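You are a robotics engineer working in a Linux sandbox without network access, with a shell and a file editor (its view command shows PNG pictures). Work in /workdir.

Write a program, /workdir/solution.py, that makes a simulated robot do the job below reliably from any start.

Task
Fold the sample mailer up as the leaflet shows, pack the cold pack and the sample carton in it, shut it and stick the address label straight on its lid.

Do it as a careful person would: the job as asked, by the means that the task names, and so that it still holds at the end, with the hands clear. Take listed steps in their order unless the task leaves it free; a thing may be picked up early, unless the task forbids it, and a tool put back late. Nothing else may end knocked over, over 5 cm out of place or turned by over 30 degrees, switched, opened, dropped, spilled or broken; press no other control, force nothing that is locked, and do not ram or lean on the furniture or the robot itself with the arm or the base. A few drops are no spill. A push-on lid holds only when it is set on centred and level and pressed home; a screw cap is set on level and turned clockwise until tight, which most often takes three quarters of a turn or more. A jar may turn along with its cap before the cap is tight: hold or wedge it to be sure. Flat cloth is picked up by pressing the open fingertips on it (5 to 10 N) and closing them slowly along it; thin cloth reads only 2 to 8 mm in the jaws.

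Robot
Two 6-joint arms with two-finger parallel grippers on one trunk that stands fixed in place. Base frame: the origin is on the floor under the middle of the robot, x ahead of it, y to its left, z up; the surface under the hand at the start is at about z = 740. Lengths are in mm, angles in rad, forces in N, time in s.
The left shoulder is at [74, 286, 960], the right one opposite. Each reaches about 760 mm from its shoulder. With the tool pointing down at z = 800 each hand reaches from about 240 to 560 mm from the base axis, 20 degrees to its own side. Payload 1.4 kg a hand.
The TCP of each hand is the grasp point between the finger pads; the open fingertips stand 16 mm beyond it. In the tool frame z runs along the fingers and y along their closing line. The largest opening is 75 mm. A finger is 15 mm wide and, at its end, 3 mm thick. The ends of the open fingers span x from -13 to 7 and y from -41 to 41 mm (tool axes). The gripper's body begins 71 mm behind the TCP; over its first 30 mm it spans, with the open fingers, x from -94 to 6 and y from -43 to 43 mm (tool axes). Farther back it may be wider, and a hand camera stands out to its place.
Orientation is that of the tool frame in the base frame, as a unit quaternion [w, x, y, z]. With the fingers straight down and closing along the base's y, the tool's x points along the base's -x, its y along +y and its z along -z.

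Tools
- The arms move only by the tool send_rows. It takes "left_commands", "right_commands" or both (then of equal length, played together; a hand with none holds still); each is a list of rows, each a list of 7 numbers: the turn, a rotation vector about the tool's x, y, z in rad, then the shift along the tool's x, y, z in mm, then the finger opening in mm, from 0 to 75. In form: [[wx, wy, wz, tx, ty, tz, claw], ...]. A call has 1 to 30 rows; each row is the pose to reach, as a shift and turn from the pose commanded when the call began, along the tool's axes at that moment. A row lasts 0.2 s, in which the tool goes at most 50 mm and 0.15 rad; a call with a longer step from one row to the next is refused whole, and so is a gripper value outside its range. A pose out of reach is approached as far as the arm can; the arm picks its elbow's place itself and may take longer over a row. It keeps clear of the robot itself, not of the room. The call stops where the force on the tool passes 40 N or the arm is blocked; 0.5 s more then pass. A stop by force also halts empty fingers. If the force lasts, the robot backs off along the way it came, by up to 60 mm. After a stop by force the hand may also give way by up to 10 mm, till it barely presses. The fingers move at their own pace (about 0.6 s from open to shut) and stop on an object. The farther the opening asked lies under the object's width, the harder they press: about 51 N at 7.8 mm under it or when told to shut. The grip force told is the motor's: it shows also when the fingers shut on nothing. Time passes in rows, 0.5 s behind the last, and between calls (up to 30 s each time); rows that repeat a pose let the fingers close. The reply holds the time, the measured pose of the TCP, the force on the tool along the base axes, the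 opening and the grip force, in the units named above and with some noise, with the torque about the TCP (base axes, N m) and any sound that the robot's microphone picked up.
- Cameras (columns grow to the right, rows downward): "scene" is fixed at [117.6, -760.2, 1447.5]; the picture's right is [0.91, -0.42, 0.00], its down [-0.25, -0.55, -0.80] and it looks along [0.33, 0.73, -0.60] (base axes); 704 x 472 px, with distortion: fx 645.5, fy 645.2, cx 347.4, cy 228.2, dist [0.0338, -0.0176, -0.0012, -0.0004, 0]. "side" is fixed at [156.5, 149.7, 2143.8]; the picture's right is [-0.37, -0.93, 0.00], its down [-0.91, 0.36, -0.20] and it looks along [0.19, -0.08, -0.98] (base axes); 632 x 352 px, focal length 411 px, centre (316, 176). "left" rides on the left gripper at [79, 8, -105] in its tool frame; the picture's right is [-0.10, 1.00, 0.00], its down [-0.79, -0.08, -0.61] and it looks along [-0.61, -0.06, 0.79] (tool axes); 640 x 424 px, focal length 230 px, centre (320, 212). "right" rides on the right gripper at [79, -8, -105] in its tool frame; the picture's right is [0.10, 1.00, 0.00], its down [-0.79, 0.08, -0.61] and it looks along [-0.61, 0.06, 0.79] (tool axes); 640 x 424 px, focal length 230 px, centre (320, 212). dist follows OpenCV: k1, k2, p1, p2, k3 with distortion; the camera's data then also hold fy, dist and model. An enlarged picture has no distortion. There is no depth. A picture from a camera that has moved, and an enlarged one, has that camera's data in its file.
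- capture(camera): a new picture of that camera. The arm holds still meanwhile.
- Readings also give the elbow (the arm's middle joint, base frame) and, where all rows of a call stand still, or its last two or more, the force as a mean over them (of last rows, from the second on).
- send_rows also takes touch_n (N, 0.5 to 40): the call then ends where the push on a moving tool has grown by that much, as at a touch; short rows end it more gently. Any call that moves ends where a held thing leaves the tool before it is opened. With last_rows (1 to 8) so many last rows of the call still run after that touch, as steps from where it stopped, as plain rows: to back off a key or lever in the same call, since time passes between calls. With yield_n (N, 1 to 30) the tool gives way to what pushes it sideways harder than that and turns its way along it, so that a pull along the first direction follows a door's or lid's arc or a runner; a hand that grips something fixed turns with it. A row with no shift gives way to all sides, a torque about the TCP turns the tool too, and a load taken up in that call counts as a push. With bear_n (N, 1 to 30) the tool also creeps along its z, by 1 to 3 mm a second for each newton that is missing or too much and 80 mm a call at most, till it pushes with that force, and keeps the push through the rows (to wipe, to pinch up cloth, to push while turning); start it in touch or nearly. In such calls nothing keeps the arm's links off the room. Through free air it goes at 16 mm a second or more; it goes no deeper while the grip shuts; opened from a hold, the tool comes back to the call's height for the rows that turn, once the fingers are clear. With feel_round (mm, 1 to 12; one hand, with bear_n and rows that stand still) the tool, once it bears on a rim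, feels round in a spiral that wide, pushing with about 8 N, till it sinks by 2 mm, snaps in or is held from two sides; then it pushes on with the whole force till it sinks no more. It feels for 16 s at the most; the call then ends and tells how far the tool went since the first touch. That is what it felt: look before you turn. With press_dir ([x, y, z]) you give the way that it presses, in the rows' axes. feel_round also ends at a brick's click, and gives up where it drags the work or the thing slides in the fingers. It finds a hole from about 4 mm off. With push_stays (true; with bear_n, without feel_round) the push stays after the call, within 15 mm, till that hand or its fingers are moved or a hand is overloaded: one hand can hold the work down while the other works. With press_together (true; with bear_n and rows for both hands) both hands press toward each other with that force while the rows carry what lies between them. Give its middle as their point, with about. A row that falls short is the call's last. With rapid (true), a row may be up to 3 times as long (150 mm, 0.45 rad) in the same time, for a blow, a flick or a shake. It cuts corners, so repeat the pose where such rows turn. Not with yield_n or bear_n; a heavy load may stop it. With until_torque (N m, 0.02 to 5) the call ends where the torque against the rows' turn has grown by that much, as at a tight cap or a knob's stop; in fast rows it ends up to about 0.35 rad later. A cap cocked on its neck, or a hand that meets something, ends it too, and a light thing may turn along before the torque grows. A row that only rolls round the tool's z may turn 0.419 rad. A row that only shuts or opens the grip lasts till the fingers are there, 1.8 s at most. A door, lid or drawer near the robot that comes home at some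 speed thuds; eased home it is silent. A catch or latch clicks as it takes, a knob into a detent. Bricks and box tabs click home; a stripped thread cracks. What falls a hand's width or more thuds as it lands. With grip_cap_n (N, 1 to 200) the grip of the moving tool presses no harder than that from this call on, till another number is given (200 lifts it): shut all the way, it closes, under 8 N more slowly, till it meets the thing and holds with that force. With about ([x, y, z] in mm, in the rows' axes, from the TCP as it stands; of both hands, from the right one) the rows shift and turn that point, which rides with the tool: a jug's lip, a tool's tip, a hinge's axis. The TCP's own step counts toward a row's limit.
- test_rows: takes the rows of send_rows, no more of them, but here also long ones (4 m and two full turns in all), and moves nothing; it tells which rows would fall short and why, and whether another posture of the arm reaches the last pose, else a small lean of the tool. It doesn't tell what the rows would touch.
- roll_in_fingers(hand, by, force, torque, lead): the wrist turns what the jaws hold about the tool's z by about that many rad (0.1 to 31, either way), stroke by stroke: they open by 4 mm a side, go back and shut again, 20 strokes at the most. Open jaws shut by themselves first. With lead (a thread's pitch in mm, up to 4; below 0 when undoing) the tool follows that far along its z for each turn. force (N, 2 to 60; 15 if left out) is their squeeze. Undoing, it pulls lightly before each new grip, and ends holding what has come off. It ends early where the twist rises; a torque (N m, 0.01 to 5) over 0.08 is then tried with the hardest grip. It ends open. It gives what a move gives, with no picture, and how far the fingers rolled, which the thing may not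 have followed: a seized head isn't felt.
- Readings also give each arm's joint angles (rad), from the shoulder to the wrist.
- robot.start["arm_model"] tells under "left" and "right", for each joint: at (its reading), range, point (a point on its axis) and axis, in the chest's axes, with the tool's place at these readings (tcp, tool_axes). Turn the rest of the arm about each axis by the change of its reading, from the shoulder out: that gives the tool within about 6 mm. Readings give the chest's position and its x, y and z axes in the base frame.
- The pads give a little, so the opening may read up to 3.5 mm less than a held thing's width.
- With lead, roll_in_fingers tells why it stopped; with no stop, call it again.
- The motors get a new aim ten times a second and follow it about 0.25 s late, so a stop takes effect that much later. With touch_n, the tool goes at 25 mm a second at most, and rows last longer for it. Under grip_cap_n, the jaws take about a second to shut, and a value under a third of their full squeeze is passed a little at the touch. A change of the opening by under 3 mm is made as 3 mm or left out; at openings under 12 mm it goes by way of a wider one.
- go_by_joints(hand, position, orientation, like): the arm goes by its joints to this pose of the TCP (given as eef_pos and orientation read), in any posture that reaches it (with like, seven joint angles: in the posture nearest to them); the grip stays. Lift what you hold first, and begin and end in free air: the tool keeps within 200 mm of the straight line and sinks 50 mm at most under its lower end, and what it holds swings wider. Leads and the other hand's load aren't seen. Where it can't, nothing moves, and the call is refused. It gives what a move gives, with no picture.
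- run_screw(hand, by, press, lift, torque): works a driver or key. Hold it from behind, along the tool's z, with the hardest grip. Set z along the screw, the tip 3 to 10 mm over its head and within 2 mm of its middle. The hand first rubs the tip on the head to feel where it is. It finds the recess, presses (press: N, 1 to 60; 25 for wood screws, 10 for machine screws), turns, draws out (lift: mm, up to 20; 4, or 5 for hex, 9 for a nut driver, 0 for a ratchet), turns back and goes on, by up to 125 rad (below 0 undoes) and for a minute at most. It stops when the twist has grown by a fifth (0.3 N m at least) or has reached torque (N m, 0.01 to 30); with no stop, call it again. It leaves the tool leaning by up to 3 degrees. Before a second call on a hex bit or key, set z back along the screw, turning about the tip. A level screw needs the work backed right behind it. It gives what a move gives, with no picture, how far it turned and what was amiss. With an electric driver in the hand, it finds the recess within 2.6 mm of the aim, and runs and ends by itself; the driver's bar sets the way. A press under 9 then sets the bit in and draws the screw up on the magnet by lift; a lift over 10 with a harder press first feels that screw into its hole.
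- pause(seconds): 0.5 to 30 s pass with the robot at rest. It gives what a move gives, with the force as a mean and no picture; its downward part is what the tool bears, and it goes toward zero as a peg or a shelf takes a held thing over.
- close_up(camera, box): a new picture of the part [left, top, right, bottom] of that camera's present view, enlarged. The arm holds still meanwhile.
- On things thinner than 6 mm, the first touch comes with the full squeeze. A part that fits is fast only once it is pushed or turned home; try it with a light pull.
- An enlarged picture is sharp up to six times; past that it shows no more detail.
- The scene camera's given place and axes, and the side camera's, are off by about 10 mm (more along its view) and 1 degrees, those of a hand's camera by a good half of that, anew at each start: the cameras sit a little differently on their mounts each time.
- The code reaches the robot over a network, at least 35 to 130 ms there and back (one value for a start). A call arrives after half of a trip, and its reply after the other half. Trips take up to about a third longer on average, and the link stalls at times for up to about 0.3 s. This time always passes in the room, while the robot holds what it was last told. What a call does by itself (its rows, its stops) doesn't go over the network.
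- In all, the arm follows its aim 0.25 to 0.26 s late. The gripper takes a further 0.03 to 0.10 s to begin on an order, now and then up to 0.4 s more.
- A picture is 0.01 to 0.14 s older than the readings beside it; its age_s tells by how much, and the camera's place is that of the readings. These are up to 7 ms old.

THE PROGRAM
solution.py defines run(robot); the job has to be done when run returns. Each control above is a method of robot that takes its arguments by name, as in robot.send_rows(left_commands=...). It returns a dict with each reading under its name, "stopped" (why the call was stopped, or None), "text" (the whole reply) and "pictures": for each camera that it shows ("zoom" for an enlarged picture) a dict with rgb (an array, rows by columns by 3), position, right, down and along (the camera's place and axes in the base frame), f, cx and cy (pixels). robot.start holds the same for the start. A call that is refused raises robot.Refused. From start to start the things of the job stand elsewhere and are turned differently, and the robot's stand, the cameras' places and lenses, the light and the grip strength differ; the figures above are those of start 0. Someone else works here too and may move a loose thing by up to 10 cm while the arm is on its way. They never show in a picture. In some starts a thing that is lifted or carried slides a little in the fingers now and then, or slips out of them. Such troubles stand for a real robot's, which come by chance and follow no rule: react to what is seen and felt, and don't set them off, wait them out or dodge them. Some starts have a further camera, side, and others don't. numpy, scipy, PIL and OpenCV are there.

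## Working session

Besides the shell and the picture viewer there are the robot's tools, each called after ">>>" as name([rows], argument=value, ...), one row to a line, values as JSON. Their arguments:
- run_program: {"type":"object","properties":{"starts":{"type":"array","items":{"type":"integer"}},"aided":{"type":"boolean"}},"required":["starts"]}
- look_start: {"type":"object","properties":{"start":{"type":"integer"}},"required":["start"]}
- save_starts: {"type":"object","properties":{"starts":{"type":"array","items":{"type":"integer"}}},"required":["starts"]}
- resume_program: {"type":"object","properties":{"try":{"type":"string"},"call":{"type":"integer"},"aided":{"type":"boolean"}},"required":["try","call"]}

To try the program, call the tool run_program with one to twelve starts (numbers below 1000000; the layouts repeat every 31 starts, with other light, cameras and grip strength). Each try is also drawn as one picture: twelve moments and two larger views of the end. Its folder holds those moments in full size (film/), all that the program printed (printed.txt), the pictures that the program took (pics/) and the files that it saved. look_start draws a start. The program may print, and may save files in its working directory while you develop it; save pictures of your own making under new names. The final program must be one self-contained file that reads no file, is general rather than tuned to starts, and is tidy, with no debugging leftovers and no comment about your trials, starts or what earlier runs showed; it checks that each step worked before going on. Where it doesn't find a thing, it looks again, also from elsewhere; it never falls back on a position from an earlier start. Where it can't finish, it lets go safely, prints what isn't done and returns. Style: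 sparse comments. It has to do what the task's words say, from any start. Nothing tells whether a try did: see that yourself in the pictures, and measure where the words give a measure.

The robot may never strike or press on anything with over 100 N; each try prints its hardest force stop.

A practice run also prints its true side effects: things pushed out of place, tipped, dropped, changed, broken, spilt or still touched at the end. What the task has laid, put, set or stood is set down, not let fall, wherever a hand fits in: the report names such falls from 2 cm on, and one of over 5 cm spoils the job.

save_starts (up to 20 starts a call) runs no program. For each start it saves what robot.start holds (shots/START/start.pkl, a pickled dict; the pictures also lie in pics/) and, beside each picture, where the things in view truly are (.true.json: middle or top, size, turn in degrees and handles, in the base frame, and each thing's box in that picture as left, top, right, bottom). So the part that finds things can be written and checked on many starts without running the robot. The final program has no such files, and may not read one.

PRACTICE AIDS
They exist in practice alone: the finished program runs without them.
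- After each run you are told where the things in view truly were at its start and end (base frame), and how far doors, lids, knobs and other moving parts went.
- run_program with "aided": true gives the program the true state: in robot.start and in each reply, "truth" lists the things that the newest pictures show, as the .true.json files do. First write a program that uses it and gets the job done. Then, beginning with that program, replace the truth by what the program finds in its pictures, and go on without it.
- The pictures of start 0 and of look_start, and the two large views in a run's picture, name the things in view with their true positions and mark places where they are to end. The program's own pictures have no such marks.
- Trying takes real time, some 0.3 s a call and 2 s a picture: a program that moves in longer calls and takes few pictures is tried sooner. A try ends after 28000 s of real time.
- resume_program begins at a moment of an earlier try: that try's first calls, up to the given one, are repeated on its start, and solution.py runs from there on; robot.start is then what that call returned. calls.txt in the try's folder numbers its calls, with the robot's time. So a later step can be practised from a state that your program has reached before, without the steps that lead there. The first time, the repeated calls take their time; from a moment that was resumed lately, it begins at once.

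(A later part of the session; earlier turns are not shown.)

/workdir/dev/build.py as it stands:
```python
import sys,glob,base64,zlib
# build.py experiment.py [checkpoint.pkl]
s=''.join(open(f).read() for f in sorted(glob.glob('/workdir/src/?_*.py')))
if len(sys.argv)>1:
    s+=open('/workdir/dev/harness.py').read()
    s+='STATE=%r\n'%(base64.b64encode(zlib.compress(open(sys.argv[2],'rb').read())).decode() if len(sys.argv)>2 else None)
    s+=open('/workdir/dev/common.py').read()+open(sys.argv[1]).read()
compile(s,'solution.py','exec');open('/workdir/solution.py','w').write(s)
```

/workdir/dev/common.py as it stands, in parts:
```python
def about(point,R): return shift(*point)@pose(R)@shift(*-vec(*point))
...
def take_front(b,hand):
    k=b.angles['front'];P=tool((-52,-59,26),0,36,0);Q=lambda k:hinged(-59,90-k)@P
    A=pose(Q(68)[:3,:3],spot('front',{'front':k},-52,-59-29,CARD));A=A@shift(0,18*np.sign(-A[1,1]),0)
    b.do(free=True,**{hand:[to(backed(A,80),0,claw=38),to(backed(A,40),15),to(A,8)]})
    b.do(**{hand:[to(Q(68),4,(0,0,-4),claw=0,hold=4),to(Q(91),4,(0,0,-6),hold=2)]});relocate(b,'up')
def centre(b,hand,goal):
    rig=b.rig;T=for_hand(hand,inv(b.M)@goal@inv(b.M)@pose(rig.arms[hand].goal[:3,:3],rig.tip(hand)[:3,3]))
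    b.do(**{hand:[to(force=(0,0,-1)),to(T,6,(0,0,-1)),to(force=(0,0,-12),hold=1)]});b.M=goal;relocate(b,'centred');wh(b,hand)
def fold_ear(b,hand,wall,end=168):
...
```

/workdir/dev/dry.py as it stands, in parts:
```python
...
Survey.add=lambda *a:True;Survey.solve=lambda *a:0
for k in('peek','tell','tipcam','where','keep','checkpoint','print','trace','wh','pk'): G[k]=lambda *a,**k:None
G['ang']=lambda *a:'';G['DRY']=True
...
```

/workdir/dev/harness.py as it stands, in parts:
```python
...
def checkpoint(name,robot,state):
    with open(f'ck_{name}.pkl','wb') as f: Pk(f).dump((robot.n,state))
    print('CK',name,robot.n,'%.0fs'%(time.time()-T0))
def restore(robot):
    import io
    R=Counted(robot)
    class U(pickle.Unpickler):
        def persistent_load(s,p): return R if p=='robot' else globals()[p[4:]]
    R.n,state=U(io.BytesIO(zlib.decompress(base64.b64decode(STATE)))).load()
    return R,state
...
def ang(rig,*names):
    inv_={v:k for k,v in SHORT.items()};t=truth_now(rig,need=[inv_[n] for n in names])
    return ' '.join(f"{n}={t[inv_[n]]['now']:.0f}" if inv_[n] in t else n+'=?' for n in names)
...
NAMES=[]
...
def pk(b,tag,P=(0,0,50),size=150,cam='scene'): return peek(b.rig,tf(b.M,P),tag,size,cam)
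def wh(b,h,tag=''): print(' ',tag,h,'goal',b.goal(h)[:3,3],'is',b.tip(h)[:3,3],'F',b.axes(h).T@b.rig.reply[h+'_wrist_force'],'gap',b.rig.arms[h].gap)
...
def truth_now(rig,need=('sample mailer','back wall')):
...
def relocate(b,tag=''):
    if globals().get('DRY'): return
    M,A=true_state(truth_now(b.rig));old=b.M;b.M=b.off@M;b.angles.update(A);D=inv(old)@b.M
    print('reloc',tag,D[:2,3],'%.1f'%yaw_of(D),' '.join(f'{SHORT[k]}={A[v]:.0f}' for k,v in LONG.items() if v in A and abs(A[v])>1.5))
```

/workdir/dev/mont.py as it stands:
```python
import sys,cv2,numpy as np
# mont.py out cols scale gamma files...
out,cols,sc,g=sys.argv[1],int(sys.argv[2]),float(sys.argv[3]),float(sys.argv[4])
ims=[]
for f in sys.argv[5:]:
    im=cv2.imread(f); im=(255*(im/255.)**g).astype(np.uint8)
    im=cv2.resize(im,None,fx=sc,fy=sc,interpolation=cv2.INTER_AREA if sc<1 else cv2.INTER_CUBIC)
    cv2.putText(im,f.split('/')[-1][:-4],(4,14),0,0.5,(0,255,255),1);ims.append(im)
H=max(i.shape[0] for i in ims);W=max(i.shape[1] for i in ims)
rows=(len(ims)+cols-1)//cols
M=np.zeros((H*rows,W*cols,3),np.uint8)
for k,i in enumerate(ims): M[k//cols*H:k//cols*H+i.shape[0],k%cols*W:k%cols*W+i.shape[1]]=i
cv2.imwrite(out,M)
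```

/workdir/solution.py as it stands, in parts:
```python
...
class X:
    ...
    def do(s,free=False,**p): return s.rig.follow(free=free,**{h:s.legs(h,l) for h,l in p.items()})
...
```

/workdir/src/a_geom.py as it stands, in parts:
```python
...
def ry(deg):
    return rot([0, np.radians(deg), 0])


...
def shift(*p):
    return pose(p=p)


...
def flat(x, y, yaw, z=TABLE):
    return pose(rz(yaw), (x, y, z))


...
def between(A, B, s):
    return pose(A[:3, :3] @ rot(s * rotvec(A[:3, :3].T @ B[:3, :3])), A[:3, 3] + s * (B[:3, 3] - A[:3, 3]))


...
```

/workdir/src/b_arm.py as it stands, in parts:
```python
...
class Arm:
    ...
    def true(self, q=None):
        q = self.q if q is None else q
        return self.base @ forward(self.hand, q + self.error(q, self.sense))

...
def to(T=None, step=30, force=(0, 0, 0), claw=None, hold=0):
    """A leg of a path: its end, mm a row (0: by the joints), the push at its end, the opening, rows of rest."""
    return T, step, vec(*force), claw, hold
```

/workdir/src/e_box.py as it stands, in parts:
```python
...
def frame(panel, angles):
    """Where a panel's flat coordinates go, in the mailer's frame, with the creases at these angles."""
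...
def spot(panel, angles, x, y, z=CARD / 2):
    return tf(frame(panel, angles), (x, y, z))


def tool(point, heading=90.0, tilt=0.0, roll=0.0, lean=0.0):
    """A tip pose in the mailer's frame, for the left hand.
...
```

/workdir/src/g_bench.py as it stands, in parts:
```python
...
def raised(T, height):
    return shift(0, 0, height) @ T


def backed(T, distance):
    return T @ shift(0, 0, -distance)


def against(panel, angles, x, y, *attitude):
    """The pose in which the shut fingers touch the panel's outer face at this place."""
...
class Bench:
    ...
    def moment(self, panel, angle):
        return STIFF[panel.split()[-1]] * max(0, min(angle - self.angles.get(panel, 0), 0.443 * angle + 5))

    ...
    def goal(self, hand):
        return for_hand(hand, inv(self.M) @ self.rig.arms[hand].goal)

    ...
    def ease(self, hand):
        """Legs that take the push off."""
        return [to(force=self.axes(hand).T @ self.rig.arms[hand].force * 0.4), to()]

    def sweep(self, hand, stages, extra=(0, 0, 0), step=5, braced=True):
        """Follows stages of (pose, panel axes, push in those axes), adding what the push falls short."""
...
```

```bash
cd /workdir; head -14 runs/040_start16/printed.txt
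```

```text
  at [-55.  75.  61.] lag [ 1.  6. -4.] F [ 0.  -0.3  1. ] BW=86 LBE=8 RBE=-1
  at [-55.  45.  60.] lag [ 1.  5. -5.] F [ 0.1 -0.5  2.8] BW=111 LBE=8 RBE=-1
  at [-55.  24.  50.] lag [ 1.  4. -6.] F [ 0.1 -0.4  4.1] BW=134 LBE=1 RBE=-1
  at [-55.  10.  34.] lag [ 3.  4. -1.] F [-0.1 -2.5 18.5] BW=142 LBE=-9 RBE=-9
  at [-55.   8.  30.] lag [ 4.  4. -2.] F [ 0.2 -2.5 22.3] BW=146 LBE=-19 RBE=-18
  at [-55.   6.  27.] lag [ 4.  3. -1.] F [ 0.7 -2.2 26.1] BW=148 LBE=-26 RBE=-25
  at [-55.   6.  27.] lag [ 4.  3. -3.] F [ 1.3 -2.2 26. ] BW=150 LBE=-31 RBE=-31
   right goal [-146.   -20.     2.7] is [-148.4  -20.4   -2.8] F [ 0.8 -2.9 26.3] gap 0.0
flat ([389.0, 12.0, 741.0], -92.0, 0) BW=150 RFE=0 LBE=-32 RBE=-32 LO=0 LT=1 RO=-0 RT=1 RI=0 LW=1 RW=-1
reloc free [ 5.1 -4.7] 1.2 FW=35 LBE=-11 RBE=-15
BW=?
CK bw 131 45s
reloc up [-15.4   3.3] 0.6 FW=90 BW=81 LBE=-11 RBE=-15
reloc centred [-3.7  5.5] -0.4 FW=89 BW=81 LBE=-11 RBE=-15
```

```bash
cd /workdir; ls runs/03[1-4]_start16/v*.jpg runs/040_start16/v*.jpg; python3 dev/mont.py tmp/m.png 2 1 0.6 runs/034_start16/v00*.jpg runs/040_start16/v03*.jpg
```

```text
runs/031_start16/v00_132.jpg
runs/031_start16/v01_gone.jpg
runs/031_start16/v02_around.jpg
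runs/031_start16/v03_pinched.jpg
runs/031_start16/v04_up.jpg
runs/032_start16/v00_around.jpg
runs/032_start16/v01_up.jpg
runs/032_start16/v02_backear.jpg
runs/032_start16/v03_frontear.jpg
runs/032_start16/v04_ears.jpg
runs/033_start16/v00_tipped.jpg
runs/033_start16/v01_under.jpg
runs/033_start16/v02_over.jpg
runs/033_start16/v03_down.jpg
runs/033_start16/v04_pinched.jpg
runs/033_start16/v05_done.jpg
runs/034_start16/v00_9N.jpg
runs/034_start16/v01_done.jpg
runs/040_start16/v00_flat.jpg
runs/040_start16/v01_backear.jpg
runs/040_start16/v02_frontear.jpg
runs/040_start16/v03_done.jpg
```

View /workdir/tmp/m.png

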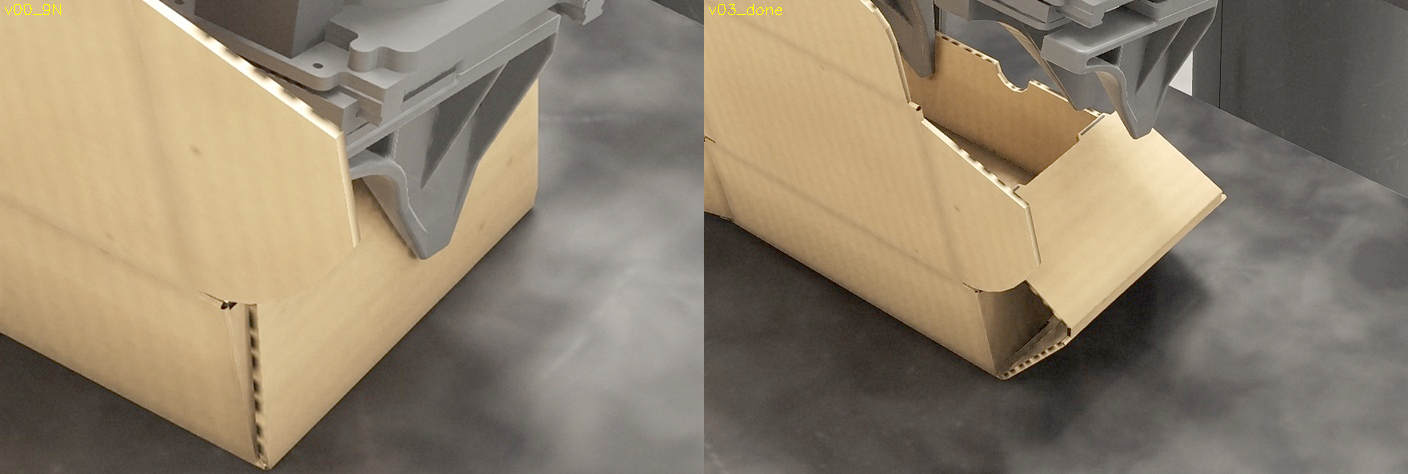

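```bash
cd /workdir; cat > dev/e28.py <<'E'
def run(robot):
    robot,(rig,b)=restore(robot);b.angles['back']=19
    b.do(left=[to(raised(backed(b.goal('left'),30),60),20)],right=b.ease('right')+[to(raised(b.goal('right'),70),15)])
    take_front(b,'right');centre(b,'right',flat(385,20,-90));b.angles['front']=90;NAMES[:]=['LFE']
    fold_ear(b,'left','front',164);relocate(b,'fe');checkpoint('ears',robot,(rig,b))
    NAMES[:]=['LO','LT','LI'];hand='left';y=-12;lean=16
    def W(t1,t2,tilt,gap,s=25,pull=0.0):
        A={'left outer':t1,'left top':t2/2,'left inner':t2/2};F=frame('left inner',A)
        T=against('left inner',A,-158.1-s,y,0,tilt,90,lean) if t1+t2<190 else tool(spot('left inner',A,-158.1-s,y,0),0,tilt,90,lean)
        d=T[:3,1]*np.sign(T[0,1]);f=max(b.moment('top',t2/2)/(s+3),b.moment('outer',t1)/(s+3+63*max(0,np.cos(np.radians(t2))))*(t2<30))
        return shift(*(-gap/2*d))@T,F[:3,:3],(-pull*f,0,f)
    G=b.goal('right');T=tool((-195,y,6),0,50,90,lean)
    b.do(right=[to(force=(0,0,-4)),to(about((-88,0,0),ry(-8))@G,5,hold=1)]);relocate(b,'lifted');pk(b,'lifted')
    b.do(free=True,left=[to(shift(-80,0,50)@T,0,claw=0),to(shift(-50,0,0)@T,12),to(T,8)])
    b.do(right=[to(G,5),to(force=(0,0,-12),hold=1)]);relocate(b,'set')
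    b.sweep(hand,[[W(20,3,48,0,40),W(35,6,45,0,40),W(50,14,45,0,30)],[W(65,24,44,0),W(80,40,40,0)]],step=8)
    T,R,F=W(80,40,40,44);b.do(**{hand:[to(between(b.goal(hand),T,(i+1)/4),8,R@F,claw=11*(i+1)) for i in range(4)]})
    b.sweep(hand,[[W(88,62,34,44,pull=.2),W(90,90,26,44,pull=.3)],[W(90,110,20,44,28,pull=.2),W(90,128,14,44,32)]],step=7)
    checkpoint('down',b.rig.robot,(b.rig,b))
    E=tool((-84.8,y,26),0,0,90,lean)
    b.do(options={'grip_cap_n':10},**{hand:[to(between(b.goal(hand),E,.5),3,(0,0,-3),claw=26,hold=2)]});wh(b,hand,ang(b.rig,*NAMES))
    for c in (20,15,11,0):
        b.do(**{hand:[to(E,3,(0,0,-4),claw=c,hold=4)]});wh(b,hand,ang(b.rig,*NAMES))
    b.do(**{hand:[to(force=(0,0,-12),hold=4)]});wh(b,hand,ang(b.rig,*NAMES))
    b.do(options={'grip_cap_n':200},**{hand:[to(force=(0,0,-6)),to(),to(claw=30,hold=2),to(backed(E,70),15)]});pk(b,'done',(-80,0,50),110)
E
python3 dev/build.py dev/e28.py runs/036_start16/ck_lever.pkl && python3 dev/dry.py
```

```text
clear  ['l: front=9 floor=33', 'r: front=1 right front ear=1']
dry run done; rows 218
```

>>> resume_program(try="036_start16", call=87, aided=true)

```text
start 16: the program ran to its end; ended at 251 s after 57 calls; force stops 0; side effects: parcel front is still touched; picture: runs/041_start16/film.png
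truly, at the start (base frame, mm): sample mailer middle [441.0, 112.0, 741.0], turned -89.0 degrees; cold pack middle [543.0, 429.0, 749.0], turned 109.0 degrees; sample mailer inside top [445.0, 112.0, 743.0], turned -89.0 degrees; sample carton middle [361.0, 412.0, 749.0], turned 177.0 degrees; address label middle [485.0, -301.0, 816.0], turned -54.0 degrees; sample mailer right front ear middle [355.0, -1.0, 741.0], turned to -0.0 degrees (shut 90.0, open 0.0); sample mailer left front ear middle [349.0, 221.0, 741.0], turned to -0.0 degrees (shut 90.0, open 0.0); sample mailer left inner wall middle [437.0, 301.0, 741.0], turned to 0.0 degrees (shut 90.0, open 0.0); sample mailer left wall top middle [437.0, 267.0, 741.0], turned to 0.0 degrees (shut 90.0, open 0.0); sample mailer left outer wall middle [438.0, 232.0, 741.0], turned to -0.0 degrees (shut 90.0, open 0.0); sample mailer front wall middle [351.0, 110.0, 741.0], turned to 0.0 degrees (shut 90.0, open 0.0); sample mailer right wall top middle [445.0, -43.0, 741.0], turned to 0.0 degrees (shut 90.0, open 0.0); sample mailer right outer wall middle [444.0, -8.0, 741.0], turned to -0.0 degrees (shut 90.0, open 0.0); sample mailer right inner wall middle [446.0, -77.0, 741.0], turned to 0.0 degrees (shut 90.0, open 0.0); sample mailer left back ear middle [528.0, 225.0, 741.0], turned to 0.0 degrees (shut 90.0, open 0.0); sample mailer right back ear middle [533.0, 3.0, 741.0], turned to 0.0 degrees (shut 90.0, open 0.0)
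truly, at the end (base frame, mm): sample mailer middle [391.0, 20.0, 741.0], turned -90.0 degrees; cold pack middle [543.0, 429.0, 749.0], turned 109.0 degrees; sample mailer inside top [395.0, 20.0, 743.0], turned -90.0 degrees; sample carton middle [361.0, 412.0, 749.0], turned 177.0 degrees; address label middle [485.0, -301.0, 816.0], turned -54.0 degrees; sample mailer right front ear middle [332.0, -90.0, 772.0], turned to 0.3 degrees (shut 90.0, open 0.0); sample mailer left inner wall middle [392.0, 118.0, 814.0], turned to 35.0 degrees (shut 90.0, open 0.0); sample mailer front wall middle [333.0, 21.0, 773.0], turned to 90.3 degrees (shut 90.0, open 0.0); sample mailer left wall top middle [392.0, 146.0, 795.0], turned to 60.6 degrees (shut 90.0, open 0.0); sample mailer left front ear middle [360.0, 106.0, 772.0], turned to 89.3 degrees (shut 90.0, open 0.0); sample mailer left outer wall middle [392.0, 128.0, 767.0], turned to 52.1 degrees (shut 90.0, open 0.0); sample mailer right outer wall middle [390.0, -100.0, 742.0], turned to 0.6 degrees (shut 90.0, open 0.0); sample mailer right wall top middle [390.0, -134.0, 742.0], turned to 1.3 degrees (shut 90.0, open 0.0); sample mailer right inner wall middle [390.0, -169.0, 744.0], turned to 0.3 degrees (shut 90.0, open 0.0); sample mailer left back ear middle [477.0, 121.0, 767.0], turned to 52.5 degrees (shut 90.0, open 0.0); sample mailer right back ear middle [479.0, -92.0, 747.0], turned to 1.3 degrees (shut 90.0, open 0.0)
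truly, parts that move: sample mailer right front ear turns from 90 (shut) to 0 (open) degrees: -0 at the start, -0 to 0.3 on the way, 0.3 at the end; sample mailer left front ear turns from 90 (shut) to 0 (open) degrees: -0 at the start, -0 to 172 on the way, 89.3 at the end; sample mailer left inner wall turns from 90 (shut) to 0 (open) degrees: 0 at the start, 0 to 60.1 on the way, 35 at the end; sample mailer left wall top turns from 90 (shut) to 0 (open) degrees: 0 at the start, 0 to 100.5 on the way, 60.6 at the end; sample mailer left outer wall turns from 90 (shut) to 0 (open) degrees: -0 at the start, -0 to 90.4 on the way, 52.1 at the end; sample mailer front wall turns from 90 (shut) to 0 (open) degrees: 0 at the start, 0 to 90.3 on the way, 90.3 at the end; sample mailer right wall top turns from 90 (shut) to 0 (open) degrees: 0 at the start, 0 to 4 on the way, 1.3 at the end; sample mailer right outer wall turns from 90 (shut) to 0 (open) degrees: -0 at the start, -0 to 2.5 on the way, 0.6 at the end
reloc up [-18.6   3.1] 0.8 FW=90 LBE=18
reloc centred [-2.4  2.2] -0.4 FW=89 LBE=18
   right goal [-58.7 -60.7  38.7] is [-56.7 -61.3  38.6] F [2.7 1.7 6.2] gap 2.7
  at [-123.  -39.   18.] lag [-5. -0.  3.] F [0.2 0.  0.9] LFE=38
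  at [-83. -17.  18.] lag [-5. -0. -3.] F [-0.2 -0.2  2.1] LFE=102
  at [-58. -26.  18.] lag [-1.  1. -7.] F [-0.4 -0.3  2.3] LFE=150
  at [-47. -39.  18.] lag [-2. -1. -6.] F [-0.1 -0.3  1.8] LFE=172
frontear ([388.0, 23.0, 741.0], -90.0, 0) FW=89 BW=14 LFE=172 RFE=0 LBE=18 LO=1 LT=0 LI=-0 RO=0 RT=0 RI=0
reloc fe [ 1.  -0.8] 0.1 FW=89 LFE=90 LBE=18
CK ears 111 63s
reloc lifted [2.8 0.8] 0.1 FW=89 LFE=90 LBE=18 RO=2 RT=4
lifted ([389.0, 20.0, 756.0], -90.0, 7) FW=89 LFE=90 RFE=0 LBE=18 RBE=1 LO=1 LT=0 LI=-0 RO=2 RT=4 RI=0
reloc set [-0.2  2.3] -0.5 FW=90 LFE=90 LBE=18 LO=11 LT=6 LI=5
  at [-150.  -12.   80.] lag [-1.  0.  2.] F [0. 0. 1.] LO=46 LT=11 LI=10
  at [-89. -12.  94.] lag [ 1.  3. -3.] F [-0.3 -0.   1.9] LO=89 LT=7 LI=6
  at [-78. -12.  64.] lag [-4.  3. -3.] F [-0.9  0.   3.1] LO=90 LT=72 LI=11
  at [-77. -12.  44.] lag [-2.  2.  1.] F [-0.4  0.2  3.1] LO=90 LT=100 LI=19
CK down 130 114s
  LO=90 LT=100 LI=50 left goal [-81.1 -12.   34.8] is [-77.3 -12.6  35.9] F [-0.8 -1.4  4. ] gap 25.0
  LO=90 LT=99 LI=60 left goal [-84.8 -12.   26. ] is [-79.2 -12.8  32.8] F [-2.4 -1.8  7.8] gap 19.9
  LO=90 LT=99 LI=60 left goal [-84.8 -12.   26. ] is [-79.6 -13.2  32.8] F [-2.3 -1.7  8.5] gap 19.9
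  LO=90 LT=99 LI=60 left goal [-84.8 -12.   26. ] is [-79.5 -12.3  33.2] F [-1.5 -1.2 10. ] gap 19.9
  LO=90 LT=99 LI=60 left goal [-84.8 -12.   26. ] is [-78.8 -12.7  33.2] F [-0.9 -1.3  9.4] gap 19.9
  LO=90 LT=99 LI=60 left goal [-84.8 -12.   26. ] is [-79.6 -13.2  32.5] F [-2.3 -2.7 17. ] gap 19.9
done ([391.0, 20.0, 741.0], -90.0, 0) FW=90 LFE=89 RFE=0 LBE=53 RBE=1 LO=52 LT=61 LI=35 RO=1 RT=1 RI=0
```

```bash
cd /workdir; cat > dev/e29.py <<'E'
def run(robot):
    robot,(rig,b)=restore(robot);NAMES[:]=['LO','LT','LI'];hand='left';y=-12;lean=16
    E=tool((-84.8,y,26),0,0,90,lean)
    b.do(options={'grip_cap_n':20},**{hand:[to(between(b.goal(hand),E,.5),3,(0,0,-1),claw=26,hold=2),to(E,3,(0,0,-1),claw=0,hold=6)]});wh(b,hand,ang(b.rig,*NAMES))
    for c in (30,40,200):
        b.do(options={'grip_cap_n':c},**{hand:[to(force=(0,0,-2),claw=0,hold=6)]});wh(b,hand,ang(b.rig,*NAMES));print(rig.reply['left_gripper_force'])
    b.do(**{hand:[to(force=(0,0,-12),hold=4)]});wh(b,hand,ang(b.rig,*NAMES))
    b.do(options={'grip_cap_n':200},**{hand:[to(force=(0,0,-6)),to(),to(claw=30,hold=2),to(backed(E,70),15)]});pk(b,'done',(-80,0,50),110)
E
python3 dev/build.py dev/e29.py runs/041_start16/ck_down.pkl && python3 dev/dry.py
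```

```text
dry run done; rows 55
```

>>> resume_program(try="041_start16", call=130, aided=true)

```text
start 16: the program ran to its end; ended at 252 s after 12 calls; force stops 0; side effects: parcel front is still touched; picture: runs/042_start16/film.png
truly, at the start (base frame, mm): sample mailer middle [441.0, 112.0, 741.0], turned -89.0 degrees; cold pack middle [543.0, 429.0, 749.0], turned 109.0 degrees; sample mailer inside top [445.0, 112.0, 743.0], turned -89.0 degrees; sample carton middle [361.0, 412.0, 749.0], turned 177.0 degrees; address label middle [485.0, -301.0, 816.0], turned -54.0 degrees; sample mailer right front ear middle [355.0, -1.0, 741.0], turned to -0.0 degrees (shut 90.0, open 0.0); sample mailer left front ear middle [349.0, 221.0, 741.0], turned to -0.0 degrees (shut 90.0, open 0.0); sample mailer left inner wall middle [437.0, 301.0, 741.0], turned to 0.0 degrees (shut 90.0, open 0.0); sample mailer left wall top middle [437.0, 267.0, 741.0], turned to 0.0 degrees (shut 90.0, open 0.0); sample mailer left outer wall middle [438.0, 232.0, 741.0], turned to -0.0 degrees (shut 90.0, open 0.0); sample mailer front wall middle [351.0, 110.0, 741.0], turned to 0.0 degrees (shut 90.0, open 0.0); sample mailer right wall top middle [445.0, -43.0, 741.0], turned to 0.0 degrees (shut 90.0, open 0.0); sample mailer right outer wall middle [444.0, -8.0, 741.0], turned to -0.0 degrees (shut 90.0, open 0.0); sample mailer right inner wall middle [446.0, -77.0, 741.0], turned to 0.0 degrees (shut 90.0, open 0.0); sample mailer left back ear middle [528.0, 225.0, 741.0], turned to 0.0 degrees (shut 90.0, open 0.0); sample mailer right back ear middle [533.0, 3.0, 741.0], turned to 0.0 degrees (shut 90.0, open 0.0)
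truly, at the end (base frame, mm): sample mailer middle [391.0, 20.0, 741.0], turned -90.0 degrees; cold pack middle [543.0, 429.0, 749.0], turned 109.0 degrees; sample mailer inside top [395.0, 20.0, 743.0], turned -90.0 degrees; sample carton middle [361.0, 412.0, 749.0], turned 177.0 degrees; address label middle [485.0, -301.0, 816.0], turned -54.0 degrees; sample mailer right front ear middle [332.0, -90.0, 772.0], turned to 0.3 degrees (shut 90.0, open 0.0); sample mailer left inner wall middle [392.0, 120.0, 815.0], turned to 34.3 degrees (shut 90.0, open 0.0); sample mailer front wall middle [333.0, 21.0, 773.0], turned to 90.3 degrees (shut 90.0, open 0.0); sample mailer left front ear middle [359.0, 106.0, 772.0], turned to 89.3 degrees (shut 90.0, open 0.0); sample mailer left wall top middle [392.0, 147.0, 794.0], turned to 58.7 degrees (shut 90.0, open 0.0); sample mailer left outer wall middle [392.0, 128.0, 766.0], turned to 51.5 degrees (shut 90.0, open 0.0); sample mailer right outer wall middle [390.0, -100.0, 742.0], turned to 0.7 degrees (shut 90.0, open 0.0); sample mailer right wall top middle [390.0, -135.0, 742.0], turned to 1.3 degrees (shut 90.0, open 0.0); sample mailer right inner wall middle [390.0, -169.0, 744.0], turned to 0.3 degrees (shut 90.0, open 0.0); sample mailer left back ear middle [477.0, 121.0, 767.0], turned to 51.9 degrees (shut 90.0, open 0.0); sample mailer right back ear middle [479.0, -92.0, 747.0], turned to 1.3 degrees (shut 90.0, open 0.0)
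truly, parts that move: sample mailer right front ear turns from 90 (shut) to 0 (open) degrees: -0 at the start, -0 to 0.3 on the way, 0.3 at the end; sample mailer left front ear turns from 90 (shut) to 0 (open) degrees: -0 at the start, -0 to 172 on the way, 89.3 at the end; sample mailer left inner wall turns from 90 (shut) to 0 (open) degrees: 0 at the start, 0 to 61 on the way, 34.3 at the end; sample mailer left wall top turns from 90 (shut) to 0 (open) degrees: 0 at the start, 0 to 100.5 on the way, 58.7 at the end; sample mailer left outer wall turns from 90 (shut) to 0 (open) degrees: -0 at the start, -0 to 90.4 on the way, 51.5 at the end; sample mailer front wall turns from 90 (shut) to 0 (open) degrees: 0 at the start, 0 to 90.3 on the way, 90.3 at the end; sample mailer right wall top turns from 90 (shut) to 0 (open) degrees: 0 at the start, 0 to 4 on the way, 1.3 at the end; sample mailer right outer wall turns from 90 (shut) to 0 (open) degrees: -0 at the start, -0 to 2.5 on the way, 0.7 at the end
  LO=90 LT=100 LI=59 left goal [-84.8 -12.   26. ] is [-79.  -12.4  35.4] F [-3.1 -2.   7.6] gap 18.7
  LO=90 LT=100 LI=59 left goal [-84.8 -12.   26. ] is [-79.2 -12.4  35.6] F [-3.8 -2.8  8.9] gap 18.7
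26.2
  LO=90 LT=100 LI=59 left goal [-84.8 -12.   26. ] is [-79.5 -12.3  35.6] F [-4.4 -2.2  8.1] gap 18.7
32.4
  LO=90 LT=99 LI=60 left goal [-84.8 -12.   26. ] is [-79.5 -12.4  35.3] F [-4.6 -1.7  8. ] gap 18.3
54.8
  LO=90 LT=99 LI=61 left goal [-84.8 -12.   26. ] is [-80.4 -12.9  34.5] F [-4.8 -2.2 19.6] gap 17.9
done ([391.0, 20.0, 741.0], -90.0, 0) FW=90 LFE=89 RFE=0 LBE=52 RBE=1 LO=52 LT=59 LI=34 RO=1 RT=1 RI=0
```

```bash
cd /workdir; cat > dev/e29.py <<'E'
def run(robot):
    robot,(rig,b)=restore(robot);NAMES[:]=['LO','LT','LI'];hand='left';y=-6;lean=16
    P=lambda gap,z,tilt=0:tool((-89.8+gap/2,y,z),0,tilt,90,lean)
    def st(tag): wh(b,hand,tag+' '+ang(b.rig,*NAMES)+' grip %s'%rig.reply['left_gripper_force'])
    b.do(**{hand:[to(P(44,28,6),4,(0,0,-3)),to(P(44,11),4,(0,0,-2),hold=1)]});st('deep')
    for c in (36,28,20):
        b.do(**{hand:[to(P(c,11),3,(0,0,0),claw=c,hold=2)]});st(str(c))
    b.do(**{hand:[to(P(9.4,11),3,(0,0,0),claw=0,hold=4)]});st('shut')
    for c in (15,7):
        b.do(options={'grip_cap_n':c},**{hand:[to(force=(0,0,-4),claw=0,hold=6)]});st('cap%d'%c)
    b.do(**{hand:[to(force=(0,0,-12),hold=4)]});st('down')
    b.do(options={'grip_cap_n':200},**{hand:[to(force=(0,0,-6)),to(),to(claw=30,hold=2),to(backed(P(9.4,11),90),15)]});pk(b,'done',(-80,0,50),110)
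E
python3 dev/build.py dev/e29.py runs/041_start16/ck_down.pkl && python3 dev/dry.py
```

```text
dry run done; rows 64
```

>>> resume_program(try="041_start16", call=130, aided=true)

```text
start 16: the program ran to its end; ended at 257 s after 18 calls; force stops 0; side effects: parcel front is still touched; picture: runs/043_start16/film.png
truly, at the start (base frame, mm): sample mailer middle [441.0, 112.0, 741.0], turned -89.0 degrees; cold pack middle [543.0, 429.0, 749.0], turned 109.0 degrees; sample mailer inside top [445.0, 112.0, 743.0], turned -89.0 degrees; sample carton middle [361.0, 412.0, 749.0], turned 177.0 degrees; address label middle [485.0, -301.0, 816.0], turned -54.0 degrees; sample mailer right front ear middle [355.0, -1.0, 741.0], turned to -0.0 degrees (shut 90.0, open 0.0); sample mailer left front ear middle [349.0, 221.0, 741.0], turned to -0.0 degrees (shut 90.0, open 0.0); sample mailer left inner wall middle [437.0, 301.0, 741.0], turned to 0.0 degrees (shut 90.0, open 0.0); sample mailer left wall top middle [437.0, 267.0, 741.0], turned to 0.0 degrees (shut 90.0, open 0.0); sample mailer left outer wall middle [438.0, 232.0, 741.0], turned to -0.0 degrees (shut 90.0, open 0.0); sample mailer front wall middle [351.0, 110.0, 741.0], turned to 0.0 degrees (shut 90.0, open 0.0); sample mailer right wall top middle [445.0, -43.0, 741.0], turned to 0.0 degrees (shut 90.0, open 0.0); sample mailer right outer wall middle [444.0, -8.0, 741.0], turned to -0.0 degrees (shut 90.0, open 0.0); sample mailer right inner wall middle [446.0, -77.0, 741.0], turned to 0.0 degrees (shut 90.0, open 0.0); sample mailer left back ear middle [528.0, 225.0, 741.0], turned to 0.0 degrees (shut 90.0, open 0.0); sample mailer right back ear middle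 [533.0, 3.0, 741.0], turned to 0.0 degrees (shut 90.0, open 0.0)
truly, at the end (base frame, mm): sample mailer middle [393.0, 20.0, 742.0], turned -91.0 degrees; cold pack middle [543.0, 429.0, 749.0], turned 109.0 degrees; sample mailer inside top [397.0, 20.0, 743.0], turned -91.0 degrees; sample carton middle [361.0, 412.0, 749.0], turned 177.0 degrees; address label middle [485.0, -301.0, 816.0], turned -54.0 degrees; sample mailer right front ear middle [333.0, -90.0, 772.0], turned to 0.3 degrees (shut 90.0, open 0.0); sample mailer left wall top middle [394.0, 105.0, 806.0], turned to 69.5 degrees (shut 90.0, open 0.0); sample mailer front wall middle [334.0, 21.0, 773.0], turned to 90.1 degrees (shut 90.0, open 0.0); sample mailer left front ear middle [361.0, 105.0, 772.0], turned to 89.6 degrees (shut 90.0, open 0.0); sample mailer left inner wall middle [394.0, 101.0, 776.0], turned to 109.1 degrees (shut 90.0, open 0.0); sample mailer left outer wall middle [394.0, 108.0, 773.0], turned to 89.8 degrees (shut 90.0, open 0.0); sample mailer right outer wall middle [391.0, -100.0, 742.0], turned to 0.7 degrees (shut 90.0, open 0.0); sample mailer right wall top middle [391.0, -135.0, 742.0], turned to 1.3 degrees (shut 90.0, open 0.0); sample mailer right inner wall middle [390.0, -169.0, 744.0], turned to 0.3 degrees (shut 90.0, open 0.0); sample mailer left back ear middle [478.0, 104.0, 772.0], turned to 89.4 degrees (shut 90.0, open 0.0); sample mailer right back ear middle [480.0, -92.0, 747.0], turned to 1.3 degrees (shut 90.0, open 0.0)
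truly, parts that move: sample mailer right front ear turns from 90 (shut) to 0 (open) degrees: -0 at the start, -0 to 0.3 on the way, 0.3 at the end; sample mailer left front ear turns from 90 (shut) to 0 (open) degrees: -0 at the start, -0 to 90.1 on the way, 89.6 at the end; sample mailer left inner wall turns from 90 (shut) to 0 (open) degrees: 0 at the start, 0 to 111.4 on the way, 109.1 at the end; sample mailer left wall top turns from 90 (shut) to 0 (open) degrees: 0 at the start, 0 to 100.5 on the way, 69.5 at the end; sample mailer left outer wall turns from 90 (shut) to 0 (open) degrees: -0 at the start, -0 to 90.4 on the way, 89.8 at the end; sample mailer front wall turns from 90 (shut) to 0 (open) degrees: 0 at the start, 0 to 90.3 on the way, 90.1 at the end; sample mailer right wall top turns from 90 (shut) to 0 (open) degrees: 0 at the start, 0 to 1.3 on the way, 1.3 at the end; sample mailer right outer wall turns from 90 (shut) to 0 (open) degrees: -0 at the start, -0 to 0.8 on the way, 0.7 at the end
  deep LO=90 LT=99 LI=46 grip 0.6 left goal [-67.8  -6.   11. ] is [-67.6  -9.8   7.6] F [-1.6 -1.   1. ] gap 44.5
  36 LO=89 LT=98 LI=58 grip 1.9 left goal [-71.8  -6.   11. ] is [-71.9  -9.9   7.1] F [ 1.1  1.6 -0.8] gap 34.7
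  28 LO=89 LT=94 LI=68 grip 5.4 left goal [-75.8  -6.   11. ] is [-75.6  -9.2   7.3] F [ 0.7  1.6 -1.3] gap 27.7
stopped: stopped in row 2 (left hand): the held thing left the tool; the commanded pose is now the measured one
  20 LO=89 LT=76 LI=94 grip 6.6 left goal [-79.3  -9.    7.4] is [-79.3  -9.    7.4] F [-0.8 -1.   0.4] gap 18.7
  shut LO=90 LT=69 LI=111 grip 54.7 left goal [-85.1  -6.   11. ] is [-84.6  -7.8   8. ] F [ 3.   1.  -0.8] gap 8.6
  cap15 LO=90 LT=69 LI=111 grip 19.1 left goal [-85.1  -6.   11. ] is [-84.6  -8.2   7.4] F [3.5 1.  2.1] gap 9.0
  cap7 LO=90 LT=69 LI=111 grip 6.7 left goal [-85.1  -6.   11. ] is [-84.1  -7.9   7.4] F [ 2.8  1.3 -0.1] gap 9.0
  down LO=90 LT=70 LI=110 grip 7.2 left goal [-85.1  -6.   11. ] is [-84.5  -8.7   7. ] F [2.8 1.4 3.8] gap 9.0
done ([393.0, 20.0, 742.0], -91.0, 0) FW=90 LFE=90 RFE=0 LBE=89 RBE=1 LO=90 LT=70 LI=109 RO=1 RT=1 RI=0
```

```bash
cd /workdir; grep -rhi "click\|sound\|thud\|heard" runs/*/printed.txt runs/*/calls.txt | sort | uniq -c | head; python3 - <<'E'
import pickle
s=pickle.load(open('shots/16/start.pkl','rb'));print(s.keys());print(s['text'][-900:])
E
python3 dev/mont.py tmp/m.png 1 1 0.6 runs/043_start16/v00*.jpg; python3 -c "
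import json,glob
f=sorted(glob.glob('/workdir/shots/16/pics/*side.true.json')+glob.glob('/workdir/shots/16/pics/*scene.true.json'))[0]
d=json.load(open(f));d=d if isinstance(d,list) else d.get('things',d)
for t in d:
  if any(k in t['name'] for k in('left inner','left wall top','inside','lid','tuck')) or t['name']=='sample mailer': print(t)
"
```

```text
dict_keys(['stopped', 'text', 't', 'left_eef_pos', 'left_orientation', 'left_wrist_force', 'left_torque', 'left_finger_gap', 'left_gripper_force', 'left_joint angles', 'left_elbow', 'right_eef_pos', 'right_orientation', 'right_wrist_force', 'right_torque', 'right_finger_gap', 'right_gripper_force', 'right_joint angles', 'right_elbow', 'chest position', 'chest axes', 'pictures', 'arm_model'])
t: 0.0
left_eef_pos: [315.5, 304.3, 953.2]
left_orientation: [0.003, 0.012, 1.0, 0.003]
left_wrist_force: [-0.3, 0.0, -0.2]
left_torque: [-0.03, 0.0, 0.05]
left_finger_gap: 74.9
left_gripper_force: 0.1
left_joint angles: [-0.007, 0.105, 0.0, 1.822, 1.21, 1.578, -0.03]
left_elbow: [108.0, 299.9, 1223.2]
right_eef_pos: [271.7, -24.3, 953.8]
right_orientation: [0.003, -0.007, 1.0, -0.002]
right_wrist_force: [-0.2, 0.0, 0.4]
right_torque: [0.0, -0.04, -0.02]
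right_finger_gap: 74.9
right_gripper_force: 0.0
right_joint angles: [0.827, 0.405, 0.0, 1.44, 1.295, 1.578, 0.813]
right_elbow: [143.9, -209.0, 1202.8]
chest position: [-0.1, -0.2, 960.0]
chest axes: [[1.0, -0.0004, 0.0], [0.0004, 1.0, 0.0], [0.0, 0.0, 1.0]]
{'name': 'sample mailer', 'centre': [441.0, 112.0, 741.0], 'size': [176.0, 118.0, 3.0], 'yaw': -89.0, 'tilt': 0, 'foot_top_z': [740.0, 743.0], 'box': [266, 227, 368, 298]}
{'name': 'sample mailer inside', 'top': [445.0, 112.0, 743.0], 'size': [132.0, 91.0], 'yaw': -89.0}
{'name': 'sample mailer left inner wall', 'centre': [437.0, 301.0, 741.0], 'handles': [[436.0, 324.0, 741.0]], 'moves': 'turns', 'axis': [1.0, 0.02, 0.0], 'pivot': [437.0, 270.0, 741.0], 'now': 0.0, 'shut_open': [90.0, 0.0], 'box': [366, 276, 423, 328]}
{'name': 'sample mailer left wall top', 'centre': [437.0, 267.0, 741.0], 'moves': 'turns', 'axis': [1.0, 0.02, 0.0], 'pivot': [437.0, 263.0, 741.0], 'now': 0.0, 'shut_open': [90.0, 0.0], 'box': [363, 274, 397, 313]}
```

View /workdir/tmp/m.png

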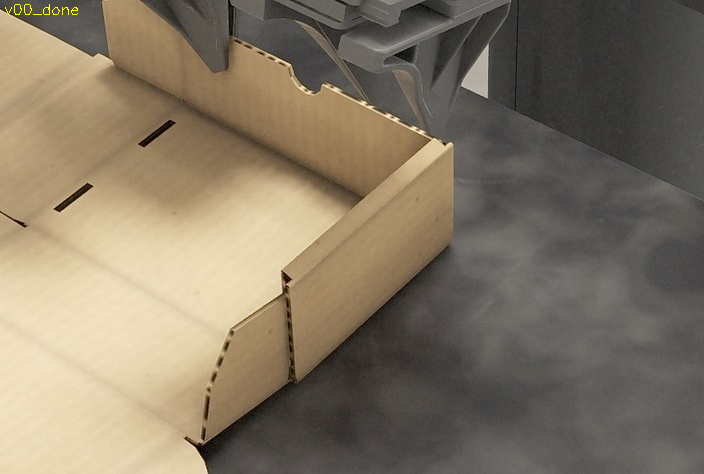

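```bash
cd /workdir; cat > dev/e29.py <<'E'
def run(robot):
    robot,(rig,b)=restore(robot);NAMES[:]=['LO','LT','LI'];hand='left';y=-6;lean=16
    P=lambda gap,z,tilt=0:tool((-89.8+gap/2,y,z),0,tilt,90,lean)
    def st(tag):
        t=truth_now(rig,['left wall top','left inner wall']);wh(b,hand,tag+' %s %s %s'%tuple(t[k]['now'] for k in('left outer wall','left wall top','left inner wall'))+' grip %s'%rig.reply['left_gripper_force']+str([k for k in rig.reply if 'sound' in k or 'heard' in k]))
    b.do(**{hand:[to(P(44,28,6),4,(0,0,-3)),to(P(44,13),4,(0,0,-2),hold=1)]})
    b.do(**{hand:[to(P(c,13),3,claw=c) for c in (36,28,20)]+[to(P(9.4,13),3,claw=0,hold=4)]});st('shut')
    b.do(**{hand:[to(P(9.4,13),3,claw=0,hold=4)]});st('shut');print(rig.reply['text'][-300:])
    for c in (5,3,1.5):
        b.do(options={'grip_cap_n':c},**{hand:[to(force=(0,0,-3),claw=0,hold=8)]});st('cap%d'%c)
    b.do(options={'grip_cap_n':200},**{hand:[to(),to(claw=30,hold=2),to(backed(P(9.4,11),85),15)]});st('off')
    checkpoint('rolled',robot,(rig,b))
    T=tool((-84,-6,67),0,0,20,12)
    b.do(free=True,**{hand:[to(raised(T,25),0,claw=0),to(raised(T,8),8),to(T,3)]})
    for f in (6,12,20,28):
        b.do(**{hand:[to(force=(0,0,-f),hold=3)]});st('press%d'%f)
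    pk(b,'press',(-80,0,50),70)
    b.do(**{hand:b.ease(hand)+[to(raised(T,40),10)]});st('off')
E
python3 dev/build.py dev/e29.py runs/041_start16/ck_down.pkl; sed -i "s/'tell','tipcam'/'tell','st','tipcam'/" dev/dry.py
```

```text
(no output)
```

>>> resume_program(try="041_start16", call=130, aided=true)

```text
start 16: the program ran to its end; ended at 269 s after 25 calls; force stops 0; side effects: parcel front is still touched; picture: runs/044_start16/film.png
truly, at the start (base frame, mm): sample mailer middle [441.0, 112.0, 741.0], turned -89.0 degrees; cold pack middle [543.0, 429.0, 749.0], turned 109.0 degrees; sample mailer inside top [445.0, 112.0, 743.0], turned -89.0 degrees; sample carton middle [361.0, 412.0, 749.0], turned 177.0 degrees; address label middle [485.0, -301.0, 816.0], turned -54.0 degrees; sample mailer right front ear middle [355.0, -1.0, 741.0], turned to -0.0 degrees (shut 90.0, open 0.0); sample mailer left front ear middle [349.0, 221.0, 741.0], turned to -0.0 degrees (shut 90.0, open 0.0); sample mailer left inner wall middle [437.0, 301.0, 741.0], turned to 0.0 degrees (shut 90.0, open 0.0); sample mailer left wall top middle [437.0, 267.0, 741.0], turned to 0.0 degrees (shut 90.0, open 0.0); sample mailer left outer wall middle [438.0, 232.0, 741.0], turned to -0.0 degrees (shut 90.0, open 0.0); sample mailer front wall middle [351.0, 110.0, 741.0], turned to 0.0 degrees (shut 90.0, open 0.0); sample mailer right wall top middle [445.0, -43.0, 741.0], turned to 0.0 degrees (shut 90.0, open 0.0); sample mailer right outer wall middle [444.0, -8.0, 741.0], turned to -0.0 degrees (shut 90.0, open 0.0); sample mailer right inner wall middle [446.0, -77.0, 741.0], turned to 0.0 degrees (shut 90.0, open 0.0); sample mailer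 left back ear middle [528.0, 225.0, 741.0], turned to 0.0 degrees (shut 90.0, open 0.0); sample mailer right back ear middle [533.0, 3.0, 741.0], turned to 0.0 degrees (shut 90.0, open 0.0)
truly, at the end (base frame, mm): sample mailer middle [392.0, 20.0, 741.0], turned -91.0 degrees; cold pack middle [543.0, 429.0, 749.0], turned 109.0 degrees; sample mailer inside top [396.0, 19.0, 743.0], turned -91.0 degrees; sample carton middle [361.0, 412.0, 749.0], turned 177.0 degrees; address label middle [485.0, -301.0, 816.0], turned -54.0 degrees; sample mailer right front ear middle [332.0, -91.0, 772.0], turned to 0.3 degrees (shut 90.0, open 0.0); sample mailer left wall top middle [393.0, 105.0, 805.0], turned to 90.3 degrees (shut 90.0, open 0.0); sample mailer front wall middle [333.0, 20.0, 773.0], turned to 90.4 degrees (shut 90.0, open 0.0); sample mailer left inner wall middle [393.0, 101.0, 773.0], turned to 89.1 degrees (shut 90.0, open 0.0); sample mailer left outer wall middle [393.0, 108.0, 773.0], turned to 89.5 degrees (shut 90.0, open 0.0); sample mailer left front ear middle [361.0, 105.0, 771.0], turned to 89.5 degrees (shut 90.0, open 0.0); sample mailer right outer wall middle [390.0, -100.0, 742.0], turned to 0.7 degrees (shut 90.0, open 0.0); sample mailer right wall top middle [390.0, -135.0, 742.0], turned to 1.3 degrees (shut 90.0, open 0.0); sample mailer left back ear middle [478.0, 104.0, 772.0], turned to 89.1 degrees (shut 90.0, open 0.0); sample mailer right inner wall middle [389.0, -170.0, 744.0], turned to 0.3 degrees (shut 90.0, open 0.0); sample mailer right back ear middle [479.0, -93.0, 747.0], turned to 1.3 degrees (shut 90.0, open 0.0)
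truly, parts that move: sample mailer right front ear turns from 90 (shut) to 0 (open) degrees: -0 at the start, -0 to 0.3 on the way, 0.3 at the end; sample mailer left front ear turns from 90 (shut) to 0 (open) degrees: -0 at the start, -0 to 90.1 on the way, 89.5 at the end; sample mailer left inner wall turns from 90 (shut) to 0 (open) degrees: 0 at the start, 0 to 104.3 on the way, 89.1 at the end; sample mailer left wall top turns from 90 (shut) to 0 (open) degrees: 0 at the start, 0 to 100.5 on the way, 90.3 at the end; sample mailer left outer wall turns from 90 (shut) to 0 (open) degrees: -0 at the start, -0 to 90.4 on the way, 89.5 at the end; sample mailer front wall turns from 90 (shut) to 0 (open) degrees: 0 at the start, 0 to 90.4 on the way, 90.4 at the end; sample mailer right wall top turns from 90 (shut) to 0 (open) degrees: 0 at the start, 0 to 1.3 on the way, 1.3 at the end; sample mailer right outer wall turns from 90 (shut) to 0 (open) degrees: -0 at the start, -0 to 0.8 on the way, 0.7 at the end
  shut 89.8 76.1 104.2 grip 46.6[] left goal [-85.1  -6.   13. ] is [-83.9  -9.1   9.9] F [1.8 2.2 0.7] gap 8.6
  shut 89.8 76.0 104.3 grip 46.4[] left goal [-85.1  -6.   13. ] is [-83.7  -8.7   9.9] F [ 1.7  3.  -0.1] gap 8.6
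ight_gripper_force: 55.1
right_joint angles: [0.627, 0.407, 0.0, 2.204, 0.11, 1.056, -0.812]
right_elbow: [160.9, -227.0, 1202.0]
left joints allow a turn about the tool's z of: [2.618, -1.571]
chest position: [-0.2, -0.2, 960.0]
chest axes: [[1.0, 0.0, 0.0001], [0.0, 1.0, 0.0], [-0.0001, 0.0, 1.0]]
  cap5 89.8 76.0 104.2 grip 9.3[] left goal [-85.1  -6.   13. ] is [-83.6  -8.8   9.8] F [ 0.9  0.7 -0.1] gap 9.4
  cap3 89.8 76.0 104.2 grip 5.8[] left goal [-85.1  -6.   13. ] is [-83.6  -8.8   9.8] F [ 2.3  1.  -0.3] gap 9.4
  cap1 89.8 76.0 104.2 grip 5.5[] left goal [-85.1  -6.   13. ] is [-84.   -9.5   9.3] F [1.2 1.2 0.9] gap 9.4
  off 89.6 78.8 100.5 grip 0.0[] left goal [-85.1 -29.4  92.7] is [-83.  -29.1  91.2] F [-0.   0.8 -0.7] gap 30.0
CK rolled 143 47s
  [145] ['heard: click, click']
  press6 89.6 80.5 98.8 grip 40.2['heard'] left goal [-84.  -6.  67.] is [-80.1  -6.8  65.5] F [0.9 0.  6.9] gap 0.0
  press12 89.6 84.5 94.8 grip 40.1[] left goal [-84.  -6.  67.] is [-80.7  -7.7  63.6] F [-0.1  0.2 13.3] gap 0.0
  press20 89.6 87.0 92.3 grip 40.4[] left goal [-84.  -6.  67.] is [-80.8  -9.6  61.7] F [-0.1  1.  22.7] gap 0.0
  press28 89.6 90.2 90.2 grip 40.1[] left goal [-84.  -6.  67.] is [-82.6 -11.8  56.8] F [-0.   0.2 28.3] gap 0.0
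press ([392.0, 20.0, 741.0], -91.0, 0) FW=90 BW=10 LFE=90 RFE=0 LBE=89 LO=90 LT=90 LI=90 RO=1 RT=1 RI=0
  off 89.5 90.3 89.1 grip 39.8[] left goal [-84.  -6. 107.] is [-81.4  -8.6 105. ] F [ 0.5  0.1 -1. ] gap 0.0
```

```bash
cd /workdir; cat > dev/e29.py <<'E'
def run(robot):
    robot,(rig,b)=restore(robot);hand='left';y=-10;lean=18
    P=lambda gap,z,tilt=0:tool((-89.8+gap/2,y,z),0,tilt,90,lean)
    def st(tag):
        t=truth_now(rig,['left wall top','left inner wall','back wall']);wh(b,hand,tag+' O %s T %s I %s BW %s'%tuple(t.get(k,{}).get('now') for k in('left outer wall','left wall top','left inner wall','back wall'))+' grip %s'%rig.reply['left_gripper_force'])
    b.do(**{hand:[to(P(44,28,6),4,(0,0,-3)),to(P(44,16),4,(0,0,-2),hold=1)]});st('deep')
    b.do(**{hand:[to(P(c,16),3,claw=c) for c in (36,28,20)]+[to(P(9.4,16),3,claw=0,hold=4)]});st('shut')
    b.do(**{hand:[to(P(9.4,16),3,claw=0,hold=4)]});st('shut')
    for i in range(3):
        b.do(**{hand:[to(claw=13,hold=6)]});st('eased')
        b.do(**{hand:[to(claw=0,hold=6)]});st('shut')
    b.do(**{hand:[to(claw=13,hold=4),to(claw=18,hold=4)]});st('open')
    b.do(**{hand:[to(claw=30,hold=2),to(backed(P(9.4,11),85),15)]});st('off')
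    checkpoint('rolled',robot,(rig,b))
    T=tool((-85,-10,67),0,0,90,18)
    b.do(free=True,**{hand:[to(raised(T,25),0,claw=0),to(raised(T,8),8),to(T,3)]})
    for f in (8,16,26):
        b.do(**{hand:[to(force=(0,0,-f),hold=3)]});st('press%d'%f)
    b.do(**{hand:b.ease(hand)+[to(raised(T,40),10)]});st('off')
E
python3 dev/build.py dev/e29.py runs/040_start16/ck_down.pkl
```

```text
(no output)
```

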